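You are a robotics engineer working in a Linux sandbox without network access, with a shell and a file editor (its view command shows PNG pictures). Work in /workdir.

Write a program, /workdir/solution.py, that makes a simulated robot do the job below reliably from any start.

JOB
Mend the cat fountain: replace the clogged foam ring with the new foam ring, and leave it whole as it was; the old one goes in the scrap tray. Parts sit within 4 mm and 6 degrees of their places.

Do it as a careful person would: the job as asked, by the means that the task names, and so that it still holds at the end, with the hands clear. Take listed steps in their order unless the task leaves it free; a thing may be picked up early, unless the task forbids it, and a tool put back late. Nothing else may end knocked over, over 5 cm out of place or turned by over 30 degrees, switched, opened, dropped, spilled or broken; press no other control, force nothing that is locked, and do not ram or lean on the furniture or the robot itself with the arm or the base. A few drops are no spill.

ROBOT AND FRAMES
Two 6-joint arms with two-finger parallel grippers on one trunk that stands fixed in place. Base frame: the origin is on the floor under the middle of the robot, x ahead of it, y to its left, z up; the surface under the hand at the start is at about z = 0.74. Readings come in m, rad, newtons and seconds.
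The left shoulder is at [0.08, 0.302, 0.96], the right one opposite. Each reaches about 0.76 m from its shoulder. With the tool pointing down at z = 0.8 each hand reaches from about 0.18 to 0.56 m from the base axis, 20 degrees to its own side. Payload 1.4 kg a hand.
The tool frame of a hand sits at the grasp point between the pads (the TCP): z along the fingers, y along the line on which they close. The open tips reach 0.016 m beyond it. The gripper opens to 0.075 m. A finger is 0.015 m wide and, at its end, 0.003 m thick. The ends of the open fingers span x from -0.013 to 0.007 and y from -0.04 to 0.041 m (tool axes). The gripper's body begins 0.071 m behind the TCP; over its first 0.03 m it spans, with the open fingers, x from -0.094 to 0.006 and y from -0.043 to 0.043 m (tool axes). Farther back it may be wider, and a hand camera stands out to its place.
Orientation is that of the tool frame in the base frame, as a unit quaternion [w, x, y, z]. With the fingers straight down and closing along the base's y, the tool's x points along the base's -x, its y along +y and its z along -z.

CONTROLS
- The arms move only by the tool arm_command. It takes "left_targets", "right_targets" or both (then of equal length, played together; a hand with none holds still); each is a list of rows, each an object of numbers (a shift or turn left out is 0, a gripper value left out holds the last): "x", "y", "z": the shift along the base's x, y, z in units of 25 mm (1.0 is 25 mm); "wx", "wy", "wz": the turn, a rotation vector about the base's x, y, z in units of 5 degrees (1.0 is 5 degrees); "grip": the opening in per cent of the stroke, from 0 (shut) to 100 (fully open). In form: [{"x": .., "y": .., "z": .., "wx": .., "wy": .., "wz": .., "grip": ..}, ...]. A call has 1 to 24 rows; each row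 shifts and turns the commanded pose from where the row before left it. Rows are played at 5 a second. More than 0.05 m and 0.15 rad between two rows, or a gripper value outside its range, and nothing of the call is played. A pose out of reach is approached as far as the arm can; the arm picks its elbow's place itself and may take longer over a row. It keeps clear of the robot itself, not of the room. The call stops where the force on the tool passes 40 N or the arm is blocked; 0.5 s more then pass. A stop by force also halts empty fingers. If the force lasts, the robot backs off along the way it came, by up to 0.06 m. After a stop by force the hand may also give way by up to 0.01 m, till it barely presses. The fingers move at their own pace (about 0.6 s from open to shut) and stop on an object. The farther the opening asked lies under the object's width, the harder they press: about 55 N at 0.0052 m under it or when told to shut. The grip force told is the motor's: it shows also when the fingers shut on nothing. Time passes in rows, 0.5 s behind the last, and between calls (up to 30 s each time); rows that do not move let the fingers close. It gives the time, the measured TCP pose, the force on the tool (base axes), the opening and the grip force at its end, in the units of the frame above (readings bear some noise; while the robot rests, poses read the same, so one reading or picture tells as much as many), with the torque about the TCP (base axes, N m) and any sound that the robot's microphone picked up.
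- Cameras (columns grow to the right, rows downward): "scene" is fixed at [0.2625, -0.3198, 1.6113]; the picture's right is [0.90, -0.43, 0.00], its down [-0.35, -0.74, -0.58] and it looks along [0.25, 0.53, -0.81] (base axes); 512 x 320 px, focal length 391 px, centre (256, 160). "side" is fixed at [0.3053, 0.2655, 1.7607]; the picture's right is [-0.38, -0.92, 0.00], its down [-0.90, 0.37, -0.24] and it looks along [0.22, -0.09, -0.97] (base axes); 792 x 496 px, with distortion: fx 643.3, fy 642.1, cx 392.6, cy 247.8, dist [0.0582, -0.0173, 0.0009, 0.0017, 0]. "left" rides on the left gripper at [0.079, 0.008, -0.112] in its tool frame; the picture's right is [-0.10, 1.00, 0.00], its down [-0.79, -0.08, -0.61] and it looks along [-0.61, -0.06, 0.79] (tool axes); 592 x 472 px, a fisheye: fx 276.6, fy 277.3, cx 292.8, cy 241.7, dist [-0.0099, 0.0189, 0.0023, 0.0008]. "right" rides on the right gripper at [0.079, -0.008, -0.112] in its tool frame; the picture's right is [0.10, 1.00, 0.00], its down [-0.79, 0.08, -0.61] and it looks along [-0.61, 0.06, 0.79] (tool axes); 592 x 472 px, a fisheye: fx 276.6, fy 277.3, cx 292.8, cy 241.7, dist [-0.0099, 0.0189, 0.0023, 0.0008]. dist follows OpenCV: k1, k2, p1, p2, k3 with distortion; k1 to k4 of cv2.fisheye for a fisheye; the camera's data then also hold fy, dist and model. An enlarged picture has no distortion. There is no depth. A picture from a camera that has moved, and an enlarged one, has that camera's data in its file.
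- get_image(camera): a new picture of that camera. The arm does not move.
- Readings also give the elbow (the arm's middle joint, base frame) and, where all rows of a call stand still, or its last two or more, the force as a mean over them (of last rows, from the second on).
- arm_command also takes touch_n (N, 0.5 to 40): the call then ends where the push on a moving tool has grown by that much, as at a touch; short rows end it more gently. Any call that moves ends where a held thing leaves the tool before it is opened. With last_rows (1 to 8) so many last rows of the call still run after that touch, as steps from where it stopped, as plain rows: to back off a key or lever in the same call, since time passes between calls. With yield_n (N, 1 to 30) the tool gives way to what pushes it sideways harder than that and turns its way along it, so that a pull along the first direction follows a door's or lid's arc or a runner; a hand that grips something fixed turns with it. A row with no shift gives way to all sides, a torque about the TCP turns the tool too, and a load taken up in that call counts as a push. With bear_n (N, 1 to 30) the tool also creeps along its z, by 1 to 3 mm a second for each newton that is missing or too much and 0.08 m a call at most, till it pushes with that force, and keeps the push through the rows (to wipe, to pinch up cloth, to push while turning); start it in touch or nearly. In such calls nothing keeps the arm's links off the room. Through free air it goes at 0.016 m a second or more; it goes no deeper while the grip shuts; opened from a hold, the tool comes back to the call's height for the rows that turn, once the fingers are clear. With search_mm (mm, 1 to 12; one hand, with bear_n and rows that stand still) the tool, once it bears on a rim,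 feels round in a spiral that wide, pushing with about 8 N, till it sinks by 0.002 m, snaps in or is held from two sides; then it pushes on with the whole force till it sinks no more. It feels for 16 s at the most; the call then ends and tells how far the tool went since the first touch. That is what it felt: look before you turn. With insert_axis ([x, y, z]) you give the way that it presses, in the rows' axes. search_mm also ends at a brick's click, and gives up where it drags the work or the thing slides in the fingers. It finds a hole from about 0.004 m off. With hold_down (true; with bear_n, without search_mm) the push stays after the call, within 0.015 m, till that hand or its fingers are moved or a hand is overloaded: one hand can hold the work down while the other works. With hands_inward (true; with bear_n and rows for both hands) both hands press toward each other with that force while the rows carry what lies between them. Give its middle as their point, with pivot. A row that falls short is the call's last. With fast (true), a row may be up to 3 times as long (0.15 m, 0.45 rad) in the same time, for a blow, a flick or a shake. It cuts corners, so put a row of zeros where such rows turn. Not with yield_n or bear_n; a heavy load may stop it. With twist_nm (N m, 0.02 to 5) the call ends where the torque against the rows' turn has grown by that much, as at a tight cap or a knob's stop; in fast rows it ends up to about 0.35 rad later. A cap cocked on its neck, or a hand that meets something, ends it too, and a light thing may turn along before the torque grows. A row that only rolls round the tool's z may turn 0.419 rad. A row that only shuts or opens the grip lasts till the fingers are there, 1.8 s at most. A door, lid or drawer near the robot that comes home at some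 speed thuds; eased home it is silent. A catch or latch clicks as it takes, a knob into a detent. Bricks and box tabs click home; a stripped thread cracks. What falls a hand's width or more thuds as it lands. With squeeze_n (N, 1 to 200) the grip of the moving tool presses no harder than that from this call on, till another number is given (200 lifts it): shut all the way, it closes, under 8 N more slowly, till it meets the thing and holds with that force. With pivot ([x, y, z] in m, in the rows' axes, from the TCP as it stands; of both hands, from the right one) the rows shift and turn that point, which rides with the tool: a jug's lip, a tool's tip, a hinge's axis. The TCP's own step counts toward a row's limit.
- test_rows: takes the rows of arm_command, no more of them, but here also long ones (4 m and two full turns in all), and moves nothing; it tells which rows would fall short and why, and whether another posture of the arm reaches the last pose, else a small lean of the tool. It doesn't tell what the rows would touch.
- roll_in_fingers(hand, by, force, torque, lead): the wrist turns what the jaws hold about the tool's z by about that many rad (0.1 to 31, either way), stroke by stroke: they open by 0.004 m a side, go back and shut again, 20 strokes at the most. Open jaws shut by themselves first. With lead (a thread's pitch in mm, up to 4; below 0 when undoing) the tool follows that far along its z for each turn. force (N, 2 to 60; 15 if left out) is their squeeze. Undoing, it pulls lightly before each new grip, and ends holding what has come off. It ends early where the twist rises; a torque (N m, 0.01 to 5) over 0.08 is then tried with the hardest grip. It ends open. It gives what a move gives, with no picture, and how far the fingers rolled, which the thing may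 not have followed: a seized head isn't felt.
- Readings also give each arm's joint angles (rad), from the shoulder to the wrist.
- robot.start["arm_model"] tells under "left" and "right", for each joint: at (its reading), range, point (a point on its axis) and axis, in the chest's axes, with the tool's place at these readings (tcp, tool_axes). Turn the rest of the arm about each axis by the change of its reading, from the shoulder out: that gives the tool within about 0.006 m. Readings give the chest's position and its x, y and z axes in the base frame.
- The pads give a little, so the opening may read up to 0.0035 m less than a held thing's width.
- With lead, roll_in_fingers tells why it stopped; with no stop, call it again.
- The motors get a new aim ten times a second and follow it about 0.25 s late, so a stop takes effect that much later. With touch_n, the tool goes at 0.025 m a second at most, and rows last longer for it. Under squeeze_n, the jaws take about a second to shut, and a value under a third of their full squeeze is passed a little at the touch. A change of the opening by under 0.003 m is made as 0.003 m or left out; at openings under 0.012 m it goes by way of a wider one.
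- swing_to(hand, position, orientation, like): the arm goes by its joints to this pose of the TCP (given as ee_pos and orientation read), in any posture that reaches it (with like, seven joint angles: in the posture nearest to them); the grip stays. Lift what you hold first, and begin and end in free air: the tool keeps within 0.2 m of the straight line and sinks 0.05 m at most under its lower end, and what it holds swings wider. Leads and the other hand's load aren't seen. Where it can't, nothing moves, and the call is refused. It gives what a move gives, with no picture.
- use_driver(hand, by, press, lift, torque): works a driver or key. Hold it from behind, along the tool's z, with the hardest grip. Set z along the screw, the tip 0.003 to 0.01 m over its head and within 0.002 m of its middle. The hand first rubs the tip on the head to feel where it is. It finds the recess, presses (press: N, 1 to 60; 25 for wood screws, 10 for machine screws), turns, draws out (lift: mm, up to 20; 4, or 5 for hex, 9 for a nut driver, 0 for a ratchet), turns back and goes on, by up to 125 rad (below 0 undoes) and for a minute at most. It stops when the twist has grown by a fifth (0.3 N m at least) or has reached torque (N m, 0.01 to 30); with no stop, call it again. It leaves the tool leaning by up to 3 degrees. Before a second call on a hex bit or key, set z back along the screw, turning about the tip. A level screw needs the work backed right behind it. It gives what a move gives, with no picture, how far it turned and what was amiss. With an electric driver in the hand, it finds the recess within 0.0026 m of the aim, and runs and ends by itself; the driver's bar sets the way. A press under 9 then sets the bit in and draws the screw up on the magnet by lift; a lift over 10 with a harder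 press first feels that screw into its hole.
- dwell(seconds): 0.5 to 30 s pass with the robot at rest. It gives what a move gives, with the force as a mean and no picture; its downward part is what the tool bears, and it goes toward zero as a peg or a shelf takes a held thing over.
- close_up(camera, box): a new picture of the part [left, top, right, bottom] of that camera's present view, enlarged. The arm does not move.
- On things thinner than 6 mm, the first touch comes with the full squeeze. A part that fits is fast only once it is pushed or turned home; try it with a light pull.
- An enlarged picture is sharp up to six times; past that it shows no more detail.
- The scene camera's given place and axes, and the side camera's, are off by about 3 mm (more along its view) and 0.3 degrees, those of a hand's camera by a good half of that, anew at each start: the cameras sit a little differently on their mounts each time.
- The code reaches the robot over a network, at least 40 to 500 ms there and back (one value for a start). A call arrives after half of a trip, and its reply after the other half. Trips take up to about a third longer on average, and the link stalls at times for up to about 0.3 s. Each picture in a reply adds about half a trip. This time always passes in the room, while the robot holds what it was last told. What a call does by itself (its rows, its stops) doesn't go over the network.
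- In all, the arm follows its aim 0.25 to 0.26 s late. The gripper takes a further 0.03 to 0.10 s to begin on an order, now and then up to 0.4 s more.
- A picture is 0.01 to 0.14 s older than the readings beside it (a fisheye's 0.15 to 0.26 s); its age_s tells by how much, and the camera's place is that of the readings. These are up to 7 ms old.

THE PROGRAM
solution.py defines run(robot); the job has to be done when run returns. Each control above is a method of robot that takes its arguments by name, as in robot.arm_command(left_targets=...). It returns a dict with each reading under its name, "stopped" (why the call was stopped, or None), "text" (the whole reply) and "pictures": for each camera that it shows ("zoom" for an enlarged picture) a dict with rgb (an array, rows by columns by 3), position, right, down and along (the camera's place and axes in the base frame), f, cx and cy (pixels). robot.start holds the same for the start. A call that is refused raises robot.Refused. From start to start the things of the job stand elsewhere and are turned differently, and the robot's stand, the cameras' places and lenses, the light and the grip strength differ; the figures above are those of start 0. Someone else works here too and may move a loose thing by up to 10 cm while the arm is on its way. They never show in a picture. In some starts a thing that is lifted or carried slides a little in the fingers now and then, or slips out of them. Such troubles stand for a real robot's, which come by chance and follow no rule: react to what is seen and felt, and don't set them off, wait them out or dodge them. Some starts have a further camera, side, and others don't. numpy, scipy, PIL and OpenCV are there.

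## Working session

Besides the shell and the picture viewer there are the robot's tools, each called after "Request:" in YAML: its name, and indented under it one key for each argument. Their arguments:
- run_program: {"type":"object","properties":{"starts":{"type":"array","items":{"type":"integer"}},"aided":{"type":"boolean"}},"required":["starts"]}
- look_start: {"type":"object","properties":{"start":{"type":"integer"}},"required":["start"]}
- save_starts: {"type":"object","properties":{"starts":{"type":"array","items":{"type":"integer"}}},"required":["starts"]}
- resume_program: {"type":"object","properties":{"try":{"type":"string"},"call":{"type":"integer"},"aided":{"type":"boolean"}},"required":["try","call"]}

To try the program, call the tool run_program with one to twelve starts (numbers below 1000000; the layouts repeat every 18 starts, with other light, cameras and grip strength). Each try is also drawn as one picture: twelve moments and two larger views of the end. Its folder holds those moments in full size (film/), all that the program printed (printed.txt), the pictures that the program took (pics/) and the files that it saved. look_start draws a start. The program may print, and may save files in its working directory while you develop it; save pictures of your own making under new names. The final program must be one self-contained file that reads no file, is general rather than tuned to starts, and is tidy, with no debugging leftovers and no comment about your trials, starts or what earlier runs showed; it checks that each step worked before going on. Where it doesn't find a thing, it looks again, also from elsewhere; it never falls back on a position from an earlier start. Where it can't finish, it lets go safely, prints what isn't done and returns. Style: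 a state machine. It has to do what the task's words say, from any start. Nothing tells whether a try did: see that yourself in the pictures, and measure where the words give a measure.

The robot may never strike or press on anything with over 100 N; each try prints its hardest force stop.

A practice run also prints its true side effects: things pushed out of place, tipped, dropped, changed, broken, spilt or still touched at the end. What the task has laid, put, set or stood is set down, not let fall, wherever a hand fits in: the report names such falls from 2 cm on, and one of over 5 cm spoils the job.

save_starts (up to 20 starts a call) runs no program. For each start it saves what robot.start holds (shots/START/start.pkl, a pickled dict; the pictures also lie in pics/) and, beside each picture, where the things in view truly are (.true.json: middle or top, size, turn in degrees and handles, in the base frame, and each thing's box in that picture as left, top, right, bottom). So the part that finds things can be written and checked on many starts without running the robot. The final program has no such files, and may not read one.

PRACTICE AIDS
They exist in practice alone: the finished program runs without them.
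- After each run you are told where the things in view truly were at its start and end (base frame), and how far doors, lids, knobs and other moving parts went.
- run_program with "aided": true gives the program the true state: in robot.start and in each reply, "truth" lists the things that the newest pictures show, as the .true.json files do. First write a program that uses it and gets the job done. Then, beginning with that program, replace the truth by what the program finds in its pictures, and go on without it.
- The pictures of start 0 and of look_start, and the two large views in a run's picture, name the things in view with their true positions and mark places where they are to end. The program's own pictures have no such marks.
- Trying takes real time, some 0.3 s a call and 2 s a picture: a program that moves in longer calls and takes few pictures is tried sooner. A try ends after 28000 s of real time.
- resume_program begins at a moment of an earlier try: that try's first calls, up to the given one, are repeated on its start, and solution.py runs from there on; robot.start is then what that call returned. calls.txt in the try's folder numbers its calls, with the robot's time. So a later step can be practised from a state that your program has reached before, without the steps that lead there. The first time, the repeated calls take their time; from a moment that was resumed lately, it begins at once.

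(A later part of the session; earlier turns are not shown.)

Request:
run_program:
  starts: [12,9,6]
  aided: true

```text
start 12: the program ran to its end; ended at 1163 s after 698 calls; force stops 0; side effects: cf foam old was dropped, not set down; picture: runs/026_start12/film.png
truly, at the start (base frame, m): cat fountain bowl middle [0.469, 0.206, 0.789], turned -107.0 degrees; new foam ring middle [0.399, -0.014, 0.754], turned -69.0 degrees; fountain top middle [0.469, 0.206, 0.812], turned -107.0 degrees; daisy spout middle [0.469, 0.206, 0.839], turned -107.0 degrees; scrap top [0.696, -0.025, 0.744], turned -45.0 degrees; rain roof middle [0.074, 0.513, 0.758], turned 45.0 degrees
truly, at the end (base frame, m): cat fountain bowl middle [0.472, 0.205, 0.789], turned -107.0 degrees; new foam ring middle [0.399, -0.014, 0.754], turned -69.0 degrees; carbon filter middle [0.52, 0.024, 0.751], turned -147.0 degrees; fountain top middle [0.436, 0.406, 0.75], turned -88.0 degrees; daisy spout middle [0.359, 0.085, 0.756], turned 118.0 degrees; clogged foam ring middle [0.431, 0.188, 0.775], turned -79.0 degrees; scrap top [0.696, -0.025, 0.744], turned -45.0 degrees; rain roof middle [0.074, 0.513, 0.758], turned 45.0 degrees; seed tube middle [0.127, 0.643, 0.79], turned 45.0 degrees; eye nut middle [-0.06, 0.492, 0.761], turned 45.0 degrees
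#268 take clogged ring TROUBLE the clogged ring is not found
#283 take clogged ring TROUBLE no way was found to move the clogged ring
Given up, because the clogged ring is not found. Not done: fit the new ring, fit the filter, fit the top, fit the daisy, press the daisy home, scrap the clogged ring.

start 9: the program ran to its end; ended at 1325 s after 1212 calls; force stops 0; side effects: cf foam old was dropped, not set down; picture: runs/026_start9/film.png
truly, at the start (base frame, m): cat fountain bowl middle [0.553, 0.237, 0.789], turned -32.0 degrees; new foam ring middle [0.388, -0.01, 0.754], turned -23.0 degrees; fountain top middle [0.553, 0.237, 0.812], turned -32.0 degrees; daisy spout middle [0.553, 0.237, 0.839], turned -32.0 degrees; scrap top [0.525, -0.01, 0.744], turned -90.0 degrees; label middle [0.479, -0.2, 0.815], turned -90.0 degrees; scrap tray middle [0.525, -0.01, 0.752], turned -90.0 degrees; label feeder middle [0.516, -0.2, 0.777], turned -90.0 degrees; mailer left inner wall middle [0.44, -0.346, 0.741], turned to 0.0 degrees (shut 90.0, open 0.0); mailer left wall top middle [0.44, -0.385, 0.741], turned to -0.0 degrees (shut 90.0, open 0.0)
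truly, at the end (base frame, m): cat fountain bowl middle [0.553, 0.237, 0.789], turned -32.0 degrees; fountain top middle [0.553, 0.238, 0.812], turned -32.0 degrees; daisy spout middle [0.553, 0.237, 0.839], turned -33.0 degrees; clogged foam ring middle [0.556, 0.085, 0.754], turned 80.0 degrees; scrap top [0.525, -0.01, 0.744], turned -90.0 degrees; mailer left front ear middle [0.343, -0.437, 0.741], turned to -0.0 degrees (shut 90.0, open 0.0); mailer left inner wall middle [0.44, -0.346, 0.741], turned to 0.0 degrees (shut 90.0, open 0.0); mailer left wall top middle [0.44, -0.385, 0.741], turned to -0.0 degrees (shut 90.0, open 0.0); mailer left outer wall middle [0.44, -0.425, 0.741], turned to 0.0 degrees (shut 90.0, open 0.0); label middle [0.479, -0.2, 0.815], turned -90.0 degrees; mailer front wall middle [0.342, -0.56, 0.741], turned to 0.0 degrees (shut 90.0, open 0.0); label feeder middle [0.516, -0.2, 0.777], turned -90.0 degrees; mailer middle [0.44, -0.56, 0.741], turned -90.0 degrees; mailer left back ear middle [0.537, -0.437, 0.741], turned to 0.0 degrees (shut 90.0, open 0.0); mailer right front ear middle [0.343, -0.683, 0.741], turned to -0.0 degrees (shut 90.0, open 0.0); mailer back wall middle [0.538, -0.56, 0.741], turned to -0.0 degrees (shut 90.0, open 0.0)
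truly, parts that move: mailer left inner wall turns from 90 (shut) to 0 (open) degrees: 0 at the start, 0 to 0 on the way, 0 at the end; mailer left wall top turns from 90 (shut) to 0 (open) degrees: -0 at the start, -0 to -0 on the way, -0 at the end; mailer left front ear turns from 90 (shut) to 0 (open) degrees: -0 at the start, -0 to -0 on the way, -0 at the end; mailer left outer wall turns from 90 (shut) to 0 (open) degrees: 0 at the start, 0 to 0 on the way, 0 at the end; mailer front wall turns from 90 (shut) to 0 (open) degrees: 0 at the start, 0 to 0 on the way, 0 at the end; mailer left back ear turns from 90 (shut) to 0 (open) degrees: 0 at the start, 0 to 0 on the way, 0 at the end; mailer right front ear turns from 90 (shut) to 0 (open) degrees: -0 at the start, -0 to -0 on the way, -0 at the end; mailer back wall turns from 90 (shut) to 0 (open) degrees: -0 at the start, -0 to -0 on the way, -0 at the end
#240 take clogged ring TROUBLE the clogged ring is not found
#380 take filter TROUBLE  1 (left hand): the held thing left the tool; the commanded 
Given up, because the fountain is not found. Not done: press the daisy home, scrap the clogged ring.

start 6: the program ran to its end; ended at 1246 s after 731 calls; force stops 0; side effects: cf foam old was dropped, not set down; picture: runs/026_start6/film.png
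truly, at the start (base frame, m): cat fountain bowl middle [0.48, 0.386, 0.789], turned -94.0 degrees; new foam ring middle [0.39, 0.134, 0.754], turned 37.0 degrees; fountain top middle [0.48, 0.386, 0.812], turned -94.0 degrees; daisy spout middle [0.48, 0.386, 0.839], turned -94.0 degrees; scrap top [0.475, -0.01, 0.744], turned -90.0 degrees; label middle [0.429, -0.2, 0.815], turned -90.0 degrees; mailer left inner wall middle [0.39, -0.346, 0.741], turned to 0.0 degrees (shut 90.0, open 0.0); label feeder middle [0.466, -0.2, 0.777], turned -90.0 degrees; mailer left wall top middle [0.39, -0.385, 0.741], turned to -0.0 degrees (shut 90.0, open 0.0); mailer left outer wall middle [0.39, -0.425, 0.741], turned to 0.0 degrees (shut 90.0, open 0.0); mailer left back ear middle [0.487, -0.437, 0.741], turned to 0.0 degrees (shut 90.0, open 0.0); mailer left front ear middle [0.293, -0.437, 0.741], turned to -0.0 degrees (shut 90.0, open 0.0); mailer left lid wing middle [0.585, -0.446, 0.741], turned to 0.0 degrees (shut 90.0, open 0.0); mailer middle [0.39, -0.56, 0.741], turned -90.0 degrees; mailer back wall middle [0.488, -0.56, 0.741], turned to -0.0 degrees (shut 90.0, open 0.0); mailer front wall middle [0.292, -0.56, 0.741], turned to 0.0 degrees (shut 90.0, open 0.0)
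truly, at the end (base frame, m): cat fountain bowl middle [0.48, 0.387, 0.789], turned -94.0 degrees; new foam ring middle [0.435, 0.256, 0.759], turned 59.0 degrees; carbon filter middle [0.407, 0.559, 0.751], turned -75.0 degrees; fountain top middle [0.524, 0.189, 0.75], turned -126.0 degrees; daisy spout middle [0.377, 0.262, 0.756], turned -166.0 degrees; clogged foam ring middle [0.459, 0.003, 0.758], turned -81.0 degrees; scrap top [0.473, -0.004, 0.744], turned -88.0 degrees; mailer left front ear middle [0.293, -0.437, 0.741], turned to -0.0 degrees (shut 90.0, open 0.0); mailer left inner wall middle [0.39, -0.346, 0.741], turned to 0.0 degrees (shut 90.0, open 0.0); mailer left wall top middle [0.39, -0.385, 0.741], turned to -0.0 degrees (shut 90.0, open 0.0); mailer left outer wall middle [0.39, -0.425, 0.741], turned to 0.0 degrees (shut 90.0, open 0.0); label middle [0.429, -0.2, 0.815], turned -90.0 degrees; mailer front wall middle [0.292, -0.56, 0.741], turned to 0.0 degrees (shut 90.0, open 0.0); mailer middle [0.39, -0.56, 0.741], turned -90.0 degrees; label feeder middle [0.466, -0.2, 0.777], turned -90.0 degrees; mailer left back ear middle [0.487, -0.437, 0.741], turned to 0.0 degrees (shut 90.0, open 0.0)
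truly, parts that move: mailer left inner wall turns from 90 (shut) to 0 (open) degrees: 0 at the start, 0 to 0 on the way, 0 at the end; mailer left wall top turns from 90 (shut) to 0 (open) degrees: -0 at the start, -0 to -0 on the way, -0 at the end; mailer left outer wall turns from 90 (shut) to 0 (open) degrees: 0 at the start, 0 to 0 on the way, 0 at the end; mailer left back ear turns from 90 (shut) to 0 (open) degrees: 0 at the start, 0 to 0 on the way, 0 at the end; mailer left front ear turns from 90 (shut) to 0 (open) degrees: -0 at the start, -0 to -0 on the way, -0 at the end; mailer left lid wing turns from 90 (shut) to 0 (open) degrees: 0 at the start, 0 to 0 on the way, 0 at the end; mailer back wall turns from 90 (shut) to 0 (open) degrees: -0 at the start, -0 to -0 on the way, -0 at the end; mailer front wall turns from 90 (shut) to 0 (open) degrees: 0 at the start, 0 to 0 on the way, 0 at the end
#80 take daisy TROUBLE no way was found to move the daisy
Given up, because the new ring is not found. Not done: fit the new ring, fit the filter, fit the top, fit the daisy, press the daisy home.
```

```bash
cd /workdir && wc -l src/*.py dev/*.py && cat dev/lib.py && cat dev/build.sh
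```

```text
   129 src/a_geom.py
   147 src/b_parts.py
   283 src/c_view.py
   310 src/d_arm.py
   129 src/e_bench.py
   262 src/f_scene.py
   241 src/g_plan.py
   401 src/h_job.py
    52 dev/base0.py
    63 dev/cal2.py
    35 dev/calib.py
  1906 dev/clean.py
    19 dev/drop.py
    22 dev/e1.py
    52 dev/e2.py
    26 dev/e20.py
    18 dev/e21.py
    51 dev/e3.py
    25 dev/e4.py
    54 dev/e5.py
    43 dev/e6.py
    40 dev/e7.py
    19 dev/e8.py
    26 dev/e9.py
     8 dev/edit.py
   114 dev/fit0.py
    29 dev/geo.py
   129 dev/lib.py
    33 dev/plan_all.py
    73 dev/probe.py
     6 dev/show.py
    12 dev/t1.py
    16 dev/t10.py
     7 dev/t11.py
    22 dev/t12.py
    13 dev/t2.py
    15 dev/t3.py
    39 dev/t4.py
    16 dev/t5.py
    38 dev/t6.py
    10 dev/t7.py
    18 dev/t8.py
     8 dev/t9.py
    39 dev/xlib.py
  4998 total
import sys,pickle,glob
sys.path.insert(0,'/workdir/dev')
exec(open('/workdir/dev/clean.py').read())
np.set_printoptions(precision=4,suppress=True,linewidth=200)
def grid(ims,n=3,out='/workdir/pics/a.png',k=1):
    h=max(i.shape[0] for i in ims); w=max(i.shape[1] for i in ims)
    ims=[cv2.copyMakeBorder(i,0,h-i.shape[0],0,w-i.shape[1],0) for i in ims]
    while len(ims)%n: ims.append(0*ims[0])
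    im=np.vstack([np.hstack(ims[i:i+n]) for i in range(0,len(ims),n)])
    cv2.imwrite(out,cv2.resize(im,None,fx=k,fy=k,interpolation=cv2.INTER_AREA))
def rundir(r):
    r=str(r); return glob.glob(f'/workdir/runs/{int(r.split(":")[0]):03d}_start{r.split(":")[1] if ":" in r else "*"}')[0]
def log(r): return pickle.load(open(rundir(r)+'/log.pkl','rb'))
def pic(e):
    p=next(iter(e['pics'].values())); return dict(p,rgb=cv2.imdecode(p['rgb'],1))
def pics(L): return {e['n']:e for e in L if e['kind']=='call' and e['pics']}
def annotated(L,n,dots=True):
    p=pic(pics(L)[n]); im=np.ascontiguousarray(p['rgb'][:,:,::-1]); txt='#%d'%n
    for f in L:
        if f['kind']=='fit' and f['n']>=n and np.allclose(f['lens']['position'],p['position']) and f['lens']['cx']==p['cx'] and f['n']<n+30 and (f['n']==n or 'model' in p or n<20):
            txt+=' %.2f'%f['score']
            if dots and f['score']>.2:
                for u in f['px']: cv2.circle(im,tuple(np.round(u*8).astype(int)),6,(0,0,255),-1,cv2.LINE_AA,3)
    cv2.putText(im,txt,(4,18),0,.6,(255,0,0),2); return im
def trace(L,a,b,side='left'):
    for e in L:
        if not a<=e['n']<=b: continue
        if e['kind']=='call' and f'{side}_ft_force' in e['r']:
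            r=e['r']; rows=e['args'].get(f'{side}_targets',[]); d=25*np.array([[w.get(k,0) for k in 'xyz'] for w in rows]).sum(0) if rows else np.zeros(3)
            print(e['n'],'cmd',d.round(1),'at',(1e3*(e['pose'][side][:3,3]-[0,0,.74])).round(1),'F',r[f'{side}_ft_force'],'o',r[f'{side}_opening'],r[f'{side}_gripper_force'],*['grip %.0f'%w['grip'] for w in rows if 'grip' in w],r['stopped'] or '')
        if e['kind']=='fit': print(e['n'],'  fit r%.3f'%e['shape'].get('radius') or max(s[1] for s in e['shape']['solids']),round(e['score'],2),e['points'],(1e3*(e['pose'][:3,3]-[0,0,.74])).round(1),'tilt',np.degrees(e['pose'][:2,2]).round(1),'moved',(1e3*(e['pose']-e['expected'])[:3,3]).round(1))
        if e['kind']=='note': print(e['n'],e['text'])
def pieces(v,shape,pose,spacing=3):
    out=[]
    for j,c in enumerate(shape.circles): out.append((j,outline(v,Shape((c,),(),shape.solids),pose,spacing)))
    for j,w in enumerate(shape.walls):
        try: out.append((100+j,outline(v,Shape((),(w,),shape.solids),pose,spacing)))
        except ValueError: pass
    out=[(j,o) for j,o in out if len(o[0])]
    return np.concatenate([[j]*len(o[0]) for j,o in out]),*[np.vstack([o[k] for j,o in out]) for k in range(3)]
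def bundle(build,par,free,views,poses,widths=(4,3,2,2)):
    for Wd in widths:
        N=len(views); K=len(free); M=build(par); rows=[]
        for i,v in enumerate(views):
            P=poses[i]; I,W,uv,n=pieces(v,M,P); d,q=v.nearest_edges(uv,n,Wd); c=P[:3,3]
            J=np.zeros((len(W),K+5*N)); S=lambda D:((v.project(W+1e-5*D)-uv)*n).sum(1)/1e-5
            J[:,K+5*i:K+5*i+5]=np.stack([S(m) for m in (*np.eye(3),np.cross([1,0,0],W-c),np.cross([0,1,0],W-c))],1)
            rad=unit(carry(inverse(P),W)*[1,1,0])@P[:3,:3].T
            for k,name in enumerate(free):
                p2=dict(par); p2[name]+=1e-5; M2=build(p2); D=np.zeros_like(W)
                for j,(a,b) in enumerate(zip(M.circles,M2.circles)): D[I==j]=(b[0]-a[0])*rad[I==j]+(b[1]-a[1])*P[:3,2]
                for j,(a,b) in enumerate(zip(M.walls,M2.walls)): D[I==100+j]=(b[0]-a[0])*rad[I==100+j]
                J[:,k]=S(D/1e-5)
            rows.append((J,d,q,I))
        J=np.vstack([r[0] for r in rows]); d,q,I=(np.concatenate([r[k] for r in rows]) for k in (1,2,3)); x=np.zeros(J.shape[1])
        for c in (Wd/2,Wd/3,Wd/4):
            w=q**2/(1+((d-J@x)/c)**2)**2
            x=np.linalg.solve(J.T@(w[:,None]*J)+np.diag([.003**-2]*K+([.02**-2]*3+[.1**-2]*2)*N),J.T@(w*d))
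        for k,name in enumerate(free): par[name]+=x[k]
        for i in range(N):
            y=x[K+5*i:K+5*i+5]; poses[i]=shifted(about(poses[i][:3,3],turn([y[3],y[4],0]))@poses[i],y[:3])
    print({k:round(float(par[k]),4) for k in par})
    print(' '.join('%d:q%.2f/%.2f'%(j,np.mean(q[I==j]*(abs(d[I==j])<1.2)),np.median(d[I==j])) for j in np.unique(I)))
def bundle2(build,par,free,views,poses,widths=(4,3,2,2)):
    for Wd in widths:
        N=len(views); K=len(free); M=build(par); rows=[]
        for i,v in enumerate(views):
            P=poses[i]; W,uv,n=outline(v,M,P,3); d,q=v.nearest_edges(uv,n,Wd); c=P[:3,3]
            J=np.zeros((len(W),K+6*N)); S=lambda D:((v.project(W+1e-5*D)-uv)*n).sum(1)/1e-5
            J[:,K+6*i:K+6*i+6]=np.stack([S(m) for m in (*np.eye(3),*(np.cross(a,W-c) for a in np.eye(3)))],1)
            for k,name in enumerate(free):
                p2=dict(par); p2[name]+=1e-9; J[:,k]=S((outline(v,build(p2),P,3)[0]-W)/1e-9)
            rows.append((J,d,q))
        J=np.vstack([r[0] for r in rows]); d,q=(np.concatenate([r[k] for r in rows]) for k in (1,2)); x=np.zeros(J.shape[1])
        for c in (Wd/2,Wd/3,Wd/4):
            w=q**2/(1+((d-J@x)/c)**2)**2
            x=np.linalg.solve(J.T@(w[:,None]*J)+np.diag([.002**-2]*K+([.02**-2]*3+[.1**-2]*3)*N),J.T@(w*d))
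        for k,name in enumerate(free): par[name]+=x[k]
        for i in range(N):
            y=x[K+6*i:K+6*i+6]; poses[i]=shifted(about(poses[i][:3,3],turn(y[3:]))@poses[i],y[:3])
    print({k:round(float(par[k]),4) for k in par},[round(float(np.mean(r[2]*np.exp(-.5*r[1]**2))),2) for r in rows])

def views_of(L,ns):
    out=[];poses=[]
    for n in ns:
        f=[f for f in L if f['kind']=='fit' and f['n']==n][-1]; v=View(pic(pics(L)[n])); v.pose=f['cam']; out.append(v); poses.append(f['pose'].copy())
    return out,poses
def truths(L,*names):
    last={}
    for n,e in pics(L).items():
        for t in e['r'].get('truth') or []:
            if any(k in t['name'] for k in names) and 'centre' in t:
                v=(tuple(t['centre']),t['yaw'],t['tilt'])
                if last.get(t['name'])!=v: print(n,t['name'],*v)
                last[t['name']]=v
class _R: pass
def rebuild(L):
    r=_R(); r.start=L[-1]['start']; j=Job(r); end=[e for e in L if e['kind']=='end'][0]; sc=j.scene
    sc.calibration.state[:len(end['state'])]=end['state']; j.left.errors=end['state'][:9]; j.right.errors=end['state'][9:18]
    sc.yaw={k:end.get('yaw',{}).get(k.name,0.) for k in sc.yaw}; sc.missing=[]; sc.standing=[FOUNTAIN,TRAY,NEW_RING]; sc.map=BenchMap.__new__(BenchMap); sc.map.room,sc.map.gap=end['map']
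    for e in L:
        if e['kind']=='call': j.link.readings.update(e['r'])
    return j
def notes(L,a=0,b=1e9):
    for e in L:
        if e['kind']=='note' and a<=e['n']<=b and not e['text'].startswith('STATE'): print(e['text'][:150])
class Replay:
    """feeds a log's calls back in order (only valid while the program asks the same)"""
    class Refused(Exception): pass
    def __init__(s,L): s.start=L[-1]['start']; s.calls=[e for e in L if e['kind']=='call']; s.i=0
    def __getattr__(s,name):
        def f(**kw):
            while True:
                e=s.calls[s.i]; s.i+=1
                if e['name']==name and e['args'].get('camera')==kw.get('camera'): break
            return dict(e['r'],pictures={k:dict(p,rgb=cv2.imdecode(p['rgb'],1)) for k,p in e['pics'].items()})
        return f
def story(L,a=0,b=1e9,*names,hunts=False):
    """notes without repeats, with the truth of the part at each find"""
    P=pics(L); last=''; key={'daisy':'daisy','top':'fountain top','filter':'filter','clogged':'clogged','new':'new foam'}
    for e in L:
        if e['kind']!='note' or not a<=e['n']<=b: continue
        t=e['text']; extra=''
        if t.startswith(('STATE','recover','search','fit ','park ','loosen','scrap ','press ')) or 'inject' in t or ('hunt' in t and not hunts) or t==last or ' recover ' in t and 'not found' in t: continue
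        last=t
        if 'FOUND' in t or 'hunt' in t:
            k=[key[t.split()[2]]] if 'FOUND' in t else names
            extra=[(x['centre'],x['tilt']) for x in P[e['n']]['r'].get('truth') or [] if any(n in x['name'] for n in k) and 'centre' in x]
        print(t[:130],extra)
#!/bin/bash
cd /workdir
python3 - "$@" <<'P'
import sys,glob
s='\n\n\n'.join(open(f).read().strip('\n') for f in sorted(glob.glob('src/[a-z]_*.py')))+'\n'
open('dev/clean.py','w').write(s)
for extra in sys.argv[1:]: s+='\n'+open(f'dev/{extra}.py').read()
compile(s,'solution.py','exec'); open('solution.py','w').write(s); print(len(s.splitlines()),'lines')
P
```

```bash
cd /workdir && cat src/a_geom.py src/b_parts.py
```

```text
"""Replace the cat fountain's clogged foam ring.

The daisy, the top and the filter are lifted off the riser tube and parked on the bench, the old
ring goes into the scrap tray, and the new ring, the filter, the top and the daisy go back on.
All parts are round, so each is located by fitting its circular edges in a hand camera's picture.
The same fits calibrate the arm, whose readings are off by some degrees at each joint.
"""
from contextlib import suppress
from copy import copy
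from dataclasses import dataclass
from enum import Enum
from functools import cache, cached_property
from itertools import chain, islice

import cv2
import numpy as np
from scipy.spatial.transform import Rotation

UP = np.array([0.0, 0.0, 1.0])


# ---------------------------------------------------------------- geometry

def lengths(vectors):
    return np.sqrt(np.einsum('...i,...i', vectors, vectors))


def unit(v):
    v = np.asarray(v, float)
    return v / np.maximum(lengths(v), 1e-12)[..., None]


def norm(v):
    return float(np.linalg.norm(v))


def turn(rotvec):
    return cv2.Rodrigues(np.array(rotvec, float))[0]


def rotvec(matrix):
    return Rotation.from_matrix(matrix).as_rotvec()


def angle_between(a, b):
    return float(np.arctan2(norm(np.cross(a, b)), np.dot(a, b)))


def align(a, b):
    """The smallest rotation that takes direction a to direction b."""
    return turn(unit(np.cross(a, b)) * angle_between(a, b))


def wrap(angle, period=2 * np.pi):
    return (angle + period / 2) % period - period / 2


def frame(rotation=np.eye(3), position=(0, 0, 0)):
    pose = np.eye(4)
    pose[:3, :3], pose[:3, 3] = rotation, position
    return pose


def inverse(pose):
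    return frame(pose[:3, :3].T, -pose[:3, :3].T @ pose[:3, 3])


def carry(pose, points):
    return np.asarray(points) @ pose[:3, :3].T + pose[:3, 3]


def shifted(pose, shift):
    return frame(position=shift) @ pose


def difference(first, last):
    """The shift and the rotation vector that lead from one pose to another."""
    return last[:3, 3] - first[:3, 3], rotvec(last[:3, :3] @ first[:3, :3].T)


def about(point, rotation):
    """A rotation about a point."""
    return frame(rotation, point - rotation @ point)


def attitude(heading, lean):
    """Tool axes with the fingers down, leant forward by lean, and the camera facing heading."""
    return turn(heading * UP) @ turn([0, -lean, 0]) @ np.diag([-1.0, 1.0, -1.0])


def heading_of(pose):
    return float(np.arctan2(-pose[0, 1], pose[1, 1]))


def lean_of(pose):
    return float(np.arctan2(pose[:3, 2] @ ahead(heading_of(pose)), -pose[2, 2]))


def bearing(v):
    return float(np.arctan2(v[1], v[0]))


def ahead(heading):
    return np.array([np.cos(heading), np.sin(heading), 0.0])


def upright(position, yaw=0.0):
    return frame(turn(yaw * UP), position)


def yaw_of(pose):
    return bearing(align(pose[:3, 2], UP) @ pose[:3, 0])


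def tilt_of(pose):
    return angle_between(pose[:3, 2], UP)


def tilts(angles, spacing):
    """Rotations that lay the vertical every way, by each of these angles."""
    return [turn(tilt * way) for tilt in angles
            for way in circle(1, 0, max(1, round(2 * np.pi * np.sin(tilt) / spacing)))]


def circle(radius, height, count):
    a = np.arange(count) * 2 * np.pi / count
    return np.c_[radius * np.cos(a), radius * np.sin(a), np.full(count, height)]


# ---------------------------------------------------------------- the things of the job

RIM_STEP = 0.0005


@dataclass(frozen=True, eq=False)
class Rim:
    """An upright edge that is no circle: points along it, RIM_STEP apart, and their outward normals."""
    points: np.ndarray
    outward: np.ndarray
    foot: float
    top: float


def petal_rim(count, distance, radius, foot, top):
    angles = np.arange(-1, 1, RIM_STEP / radius)
    ways = circle(1, 0, count)
    outward = np.vstack([np.outer(np.cos(angles), way) + np.outer(np.sin(angles), np.cross(UP, way)) for way in ways])
    return Rim(np.repeat(distance * ways, len(angles), axis=0) + radius * outward, outward, foot, top)


def box_rim(size, corner, top):
    core = np.r_[size / 2 - corner, 0]
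    rays = circle(1, 0, int(2 * size.sum() / RIM_STEP))
    points = rays * norm(size) / 2
    for _ in range(20):
        outward = unit(points - points.clip(-core, core))
        edge = points.clip(-core, core) + corner * outward
        points = rays * lengths(edge)[:, None]
    return Rim(edge, outward, 0, top)


@dataclass(frozen=True, eq=False)
class Shape:
    """A thing round an upright axis; all heights count from its foot."""
    circles: tuple = ()  # sharp edges: (radius, height)
    walls: tuple = ()  # cylinders that show an outline: (radius, foot, top)
    solids: tuple = ()  # what blocks the view: (inner radius, outer radius, foot, top)
    rim: Rim = None

    @cached_property
    def radius(self):
        return max(s[1] for s in self.solids) if self.solids else lengths(self.rim.points).max()

    @cached_property
    def height(self):
        return max(s[3] for s in self.solids) if self.solids else self.rim.top

    @property
    def middle(self):
        return self.height / 2 * UP

    def heights(self, pose):
        """The heights of its lowest and its highest point."""
        found = [pose[2, 3] + z * pose[2, 2] + side * outer * np.sin(tilt_of(pose))
                 for _, outer, foot, top in self.solids for z in (foot, top) for side in (1, -1)]
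        return min(found), max(found)

    def resting(self, rotation, place):
        """The pose in which it is turned like this and rests on a place."""
        return frame(rotation, place - np.r_[(rotation @ self.middle)[:2], self.heights(frame(rotation))[0]])


def stack(*layers):
    """One shape out of (shape, height of its foot) pairs."""
    return Shape(tuple((r, z + h) for s, h in layers for r, z in s.circles),
                 tuple((r, a + h, b + h) for s, h in layers for r, a, b in s.walls),
                 tuple((i, o, a + h, b + h) for s, h in layers for i, o, a, b in s.solids))


@dataclass(frozen=True, eq=False)
class Thing:
    name: str
    shape: Shape
    colour: str
    symmetry: float  # the turn after which it looks the same


@dataclass(frozen=True, eq=False)
class Part(Thing):
    seat: float  # the height of its foot in the whole fountain
    entry: float  # the height of its foot where it meets the tube or the pump
    play: float  # how far off centre it may be there
    hold: float  # how far over its foot it is gripped
    depth: float  # how far beyond the TCP the pads meet it
    width: float
    squeeze: float
    rests: tuple = (0,)  # the tilts at which it can lie on the bare bench
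    soft: bool = False  # off the pump, the fingers close to its width only, so that it stays round

    @property
    def pads(self):
        """Where the pads meet it, in the tool frame."""
        return np.array([-0.003, 0, self.depth])


EIGHTH = np.pi / 4
TUBE_TOP = 0.0985
BOWL = Shape(circles=((0.078, 0.0032), (0.085, 0.0603), (0.0807, 0.0618), (0.0734, 0.0094), (0.02, 0.0065),
                      (0.02, 0.0333), (0.0048, TUBE_TOP)),
             walls=((0.02, 0.0065, 0.0333), (0.006, 0.036, 0.097)),
             solids=((0, 0.077, 0.003, 0.006), (0.075, 0.078, 0.003, 0.03), (0.077, 0.081, 0.03, 0.055),
                     (0.0807, 0.085, 0.055, 0.0603), (0, 0.02, 0.006, 0.0333), (0, 0.006, 0, TUBE_TOP)))
RING_SHAPE = Shape(circles=((0.029, 0), (0.029, 0.028), (0.022, 0.028), (0.021, 0.027)), walls=((0.029, 0, 0.028),),
                   solids=((0.0215, 0.029, 0, 0.028),))
FILTER_SHAPE = Shape(circles=((0.058, 0), (0.058, 0.008), (0.0538, 0.0092), (0.017, 0.0092), (0.014, 0.0092),
                              (0.014, 0.022), (0.0064, 0.022)),
                     walls=((0.014, 0.009, 0.022),), solids=((0, 0.058, 0, 0.008), (0, 0.014, 0, 0.022)))
TOP_SHAPE = Shape(circles=((0.086, 0.0006), (0.086, 0.0091), (0.0818, 0.0091), (0.0818, 0.003), (0.016, 0.0033),
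                           (0.016, 0.0183), (0.0066, 0.0198)),
                  walls=((0.016, 0.0033, 0.0183),),
                  solids=((0, 0.086, 0.0006, 0.003), (0.0818, 0.086, 0.0006, 0.0091), (0, 0.016, 0, 0.0183),
                          (0, 0.0146, 0, 0.0198)))
DAISY_SHAPE = Shape(circles=((0.011, 0), (0.0075, 0), (0.0108, 0.029)), walls=((0.011, 0, 0.02),),
                    solids=((0, 0.011, 0, 0.02), (0, 0.026, 0.0215, 0.028)),
                    rim=petal_rim(8, 0.018, 0.009, 0.0203, 0.0285))

TRAY_SIZE, TRAY_FLOOR = np.array([0.11, 0.13]), 0.004

FOUNTAIN = Thing('fountain', BOWL, 'grey', 2 * np.pi)
TRAY = Thing('scrap tray', Shape(rim=box_rim(TRAY_SIZE, 0.01, 0.025)), 'red', np.pi)
OLD_RING = Part('clogged ring', RING_SHAPE, 'dark', np.pi / 18, seat=0.006, entry=0.036, play=0.004,
                hold=0.023, depth=0.01, width=0.0548, squeeze=8, rests=(0, np.pi / 2), soft=True)
NEW_RING = Part('new ring', RING_SHAPE, 'yellow', np.pi / 18, seat=0.006, entry=0.036, play=0.004,
                hold=0.023, depth=0.01, width=0.0548, squeeze=8, rests=(0, np.pi / 2), soft=True)
FILTER = Part('filter', FILTER_SHAPE, 'grey', np.pi / 3, seat=0.036, entry=TUBE_TOP, play=0.0016,
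              hold=0.0202, depth=0.01, width=0.027, squeeze=40)
TOP = Part('top', TOP_SHAPE, 'grey', np.pi / 18, seat=0.062, entry=TUBE_TOP, play=0.0016,
           hold=0.0147, depth=0.01, width=0.0325, squeeze=50)
DAISY = Part('daisy', DAISY_SHAPE, 'grey', EIGHTH, seat=0.082, entry=TUBE_TOP, play=0.0016,
             hold=0.0245, depth=0.005, width=0.055, squeeze=15, rests=(0, 0.94, 2.95, np.pi))
AS_FOUND = (OLD_RING, FILTER, TOP, DAISY)
MENDED = (NEW_RING, FILTER, TOP, DAISY)

FULL_OPENING = 0.075
FINGERTIP = np.array([0, 0, 0.016])
HAND_BALLS = np.array(  # x, y, z in the tool frame, and radius: fingers, body, wrist and camera
    [[x, side * y, z, r] for side in (1, -1) for x, y, z, r in (
        (-1, 40, 8, 8), (-8, 44, -15, 15), (-16, 48, -42, 22), (-22, 38, -85, 34), (-66, 20, -92, 30))]
    + [[-44, 0, -150, 42], [-44, 0, -220, 50], [38, 0, -115, 20], [79, 0, -112, 27]]) / 1000
FINGER_OUTLINE = (
    np.array([[6, 41.5, 9], [6, 43.1, 0], [6, 44.8, -10], [6, 46.4, -15], [6, 48.6, -20], [6, 52.7, -30],
              [6, 56.8, -40]]) / 1000,
    np.array([[-8, 37.5, 12], [-13.9, 37.5, 4], [-17.3, 37.5, 0], [-24.1, 37.5, -10], [-29.1, 37.5, -20],
              [-35.6, 37.5, -30]]) / 1000)
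```

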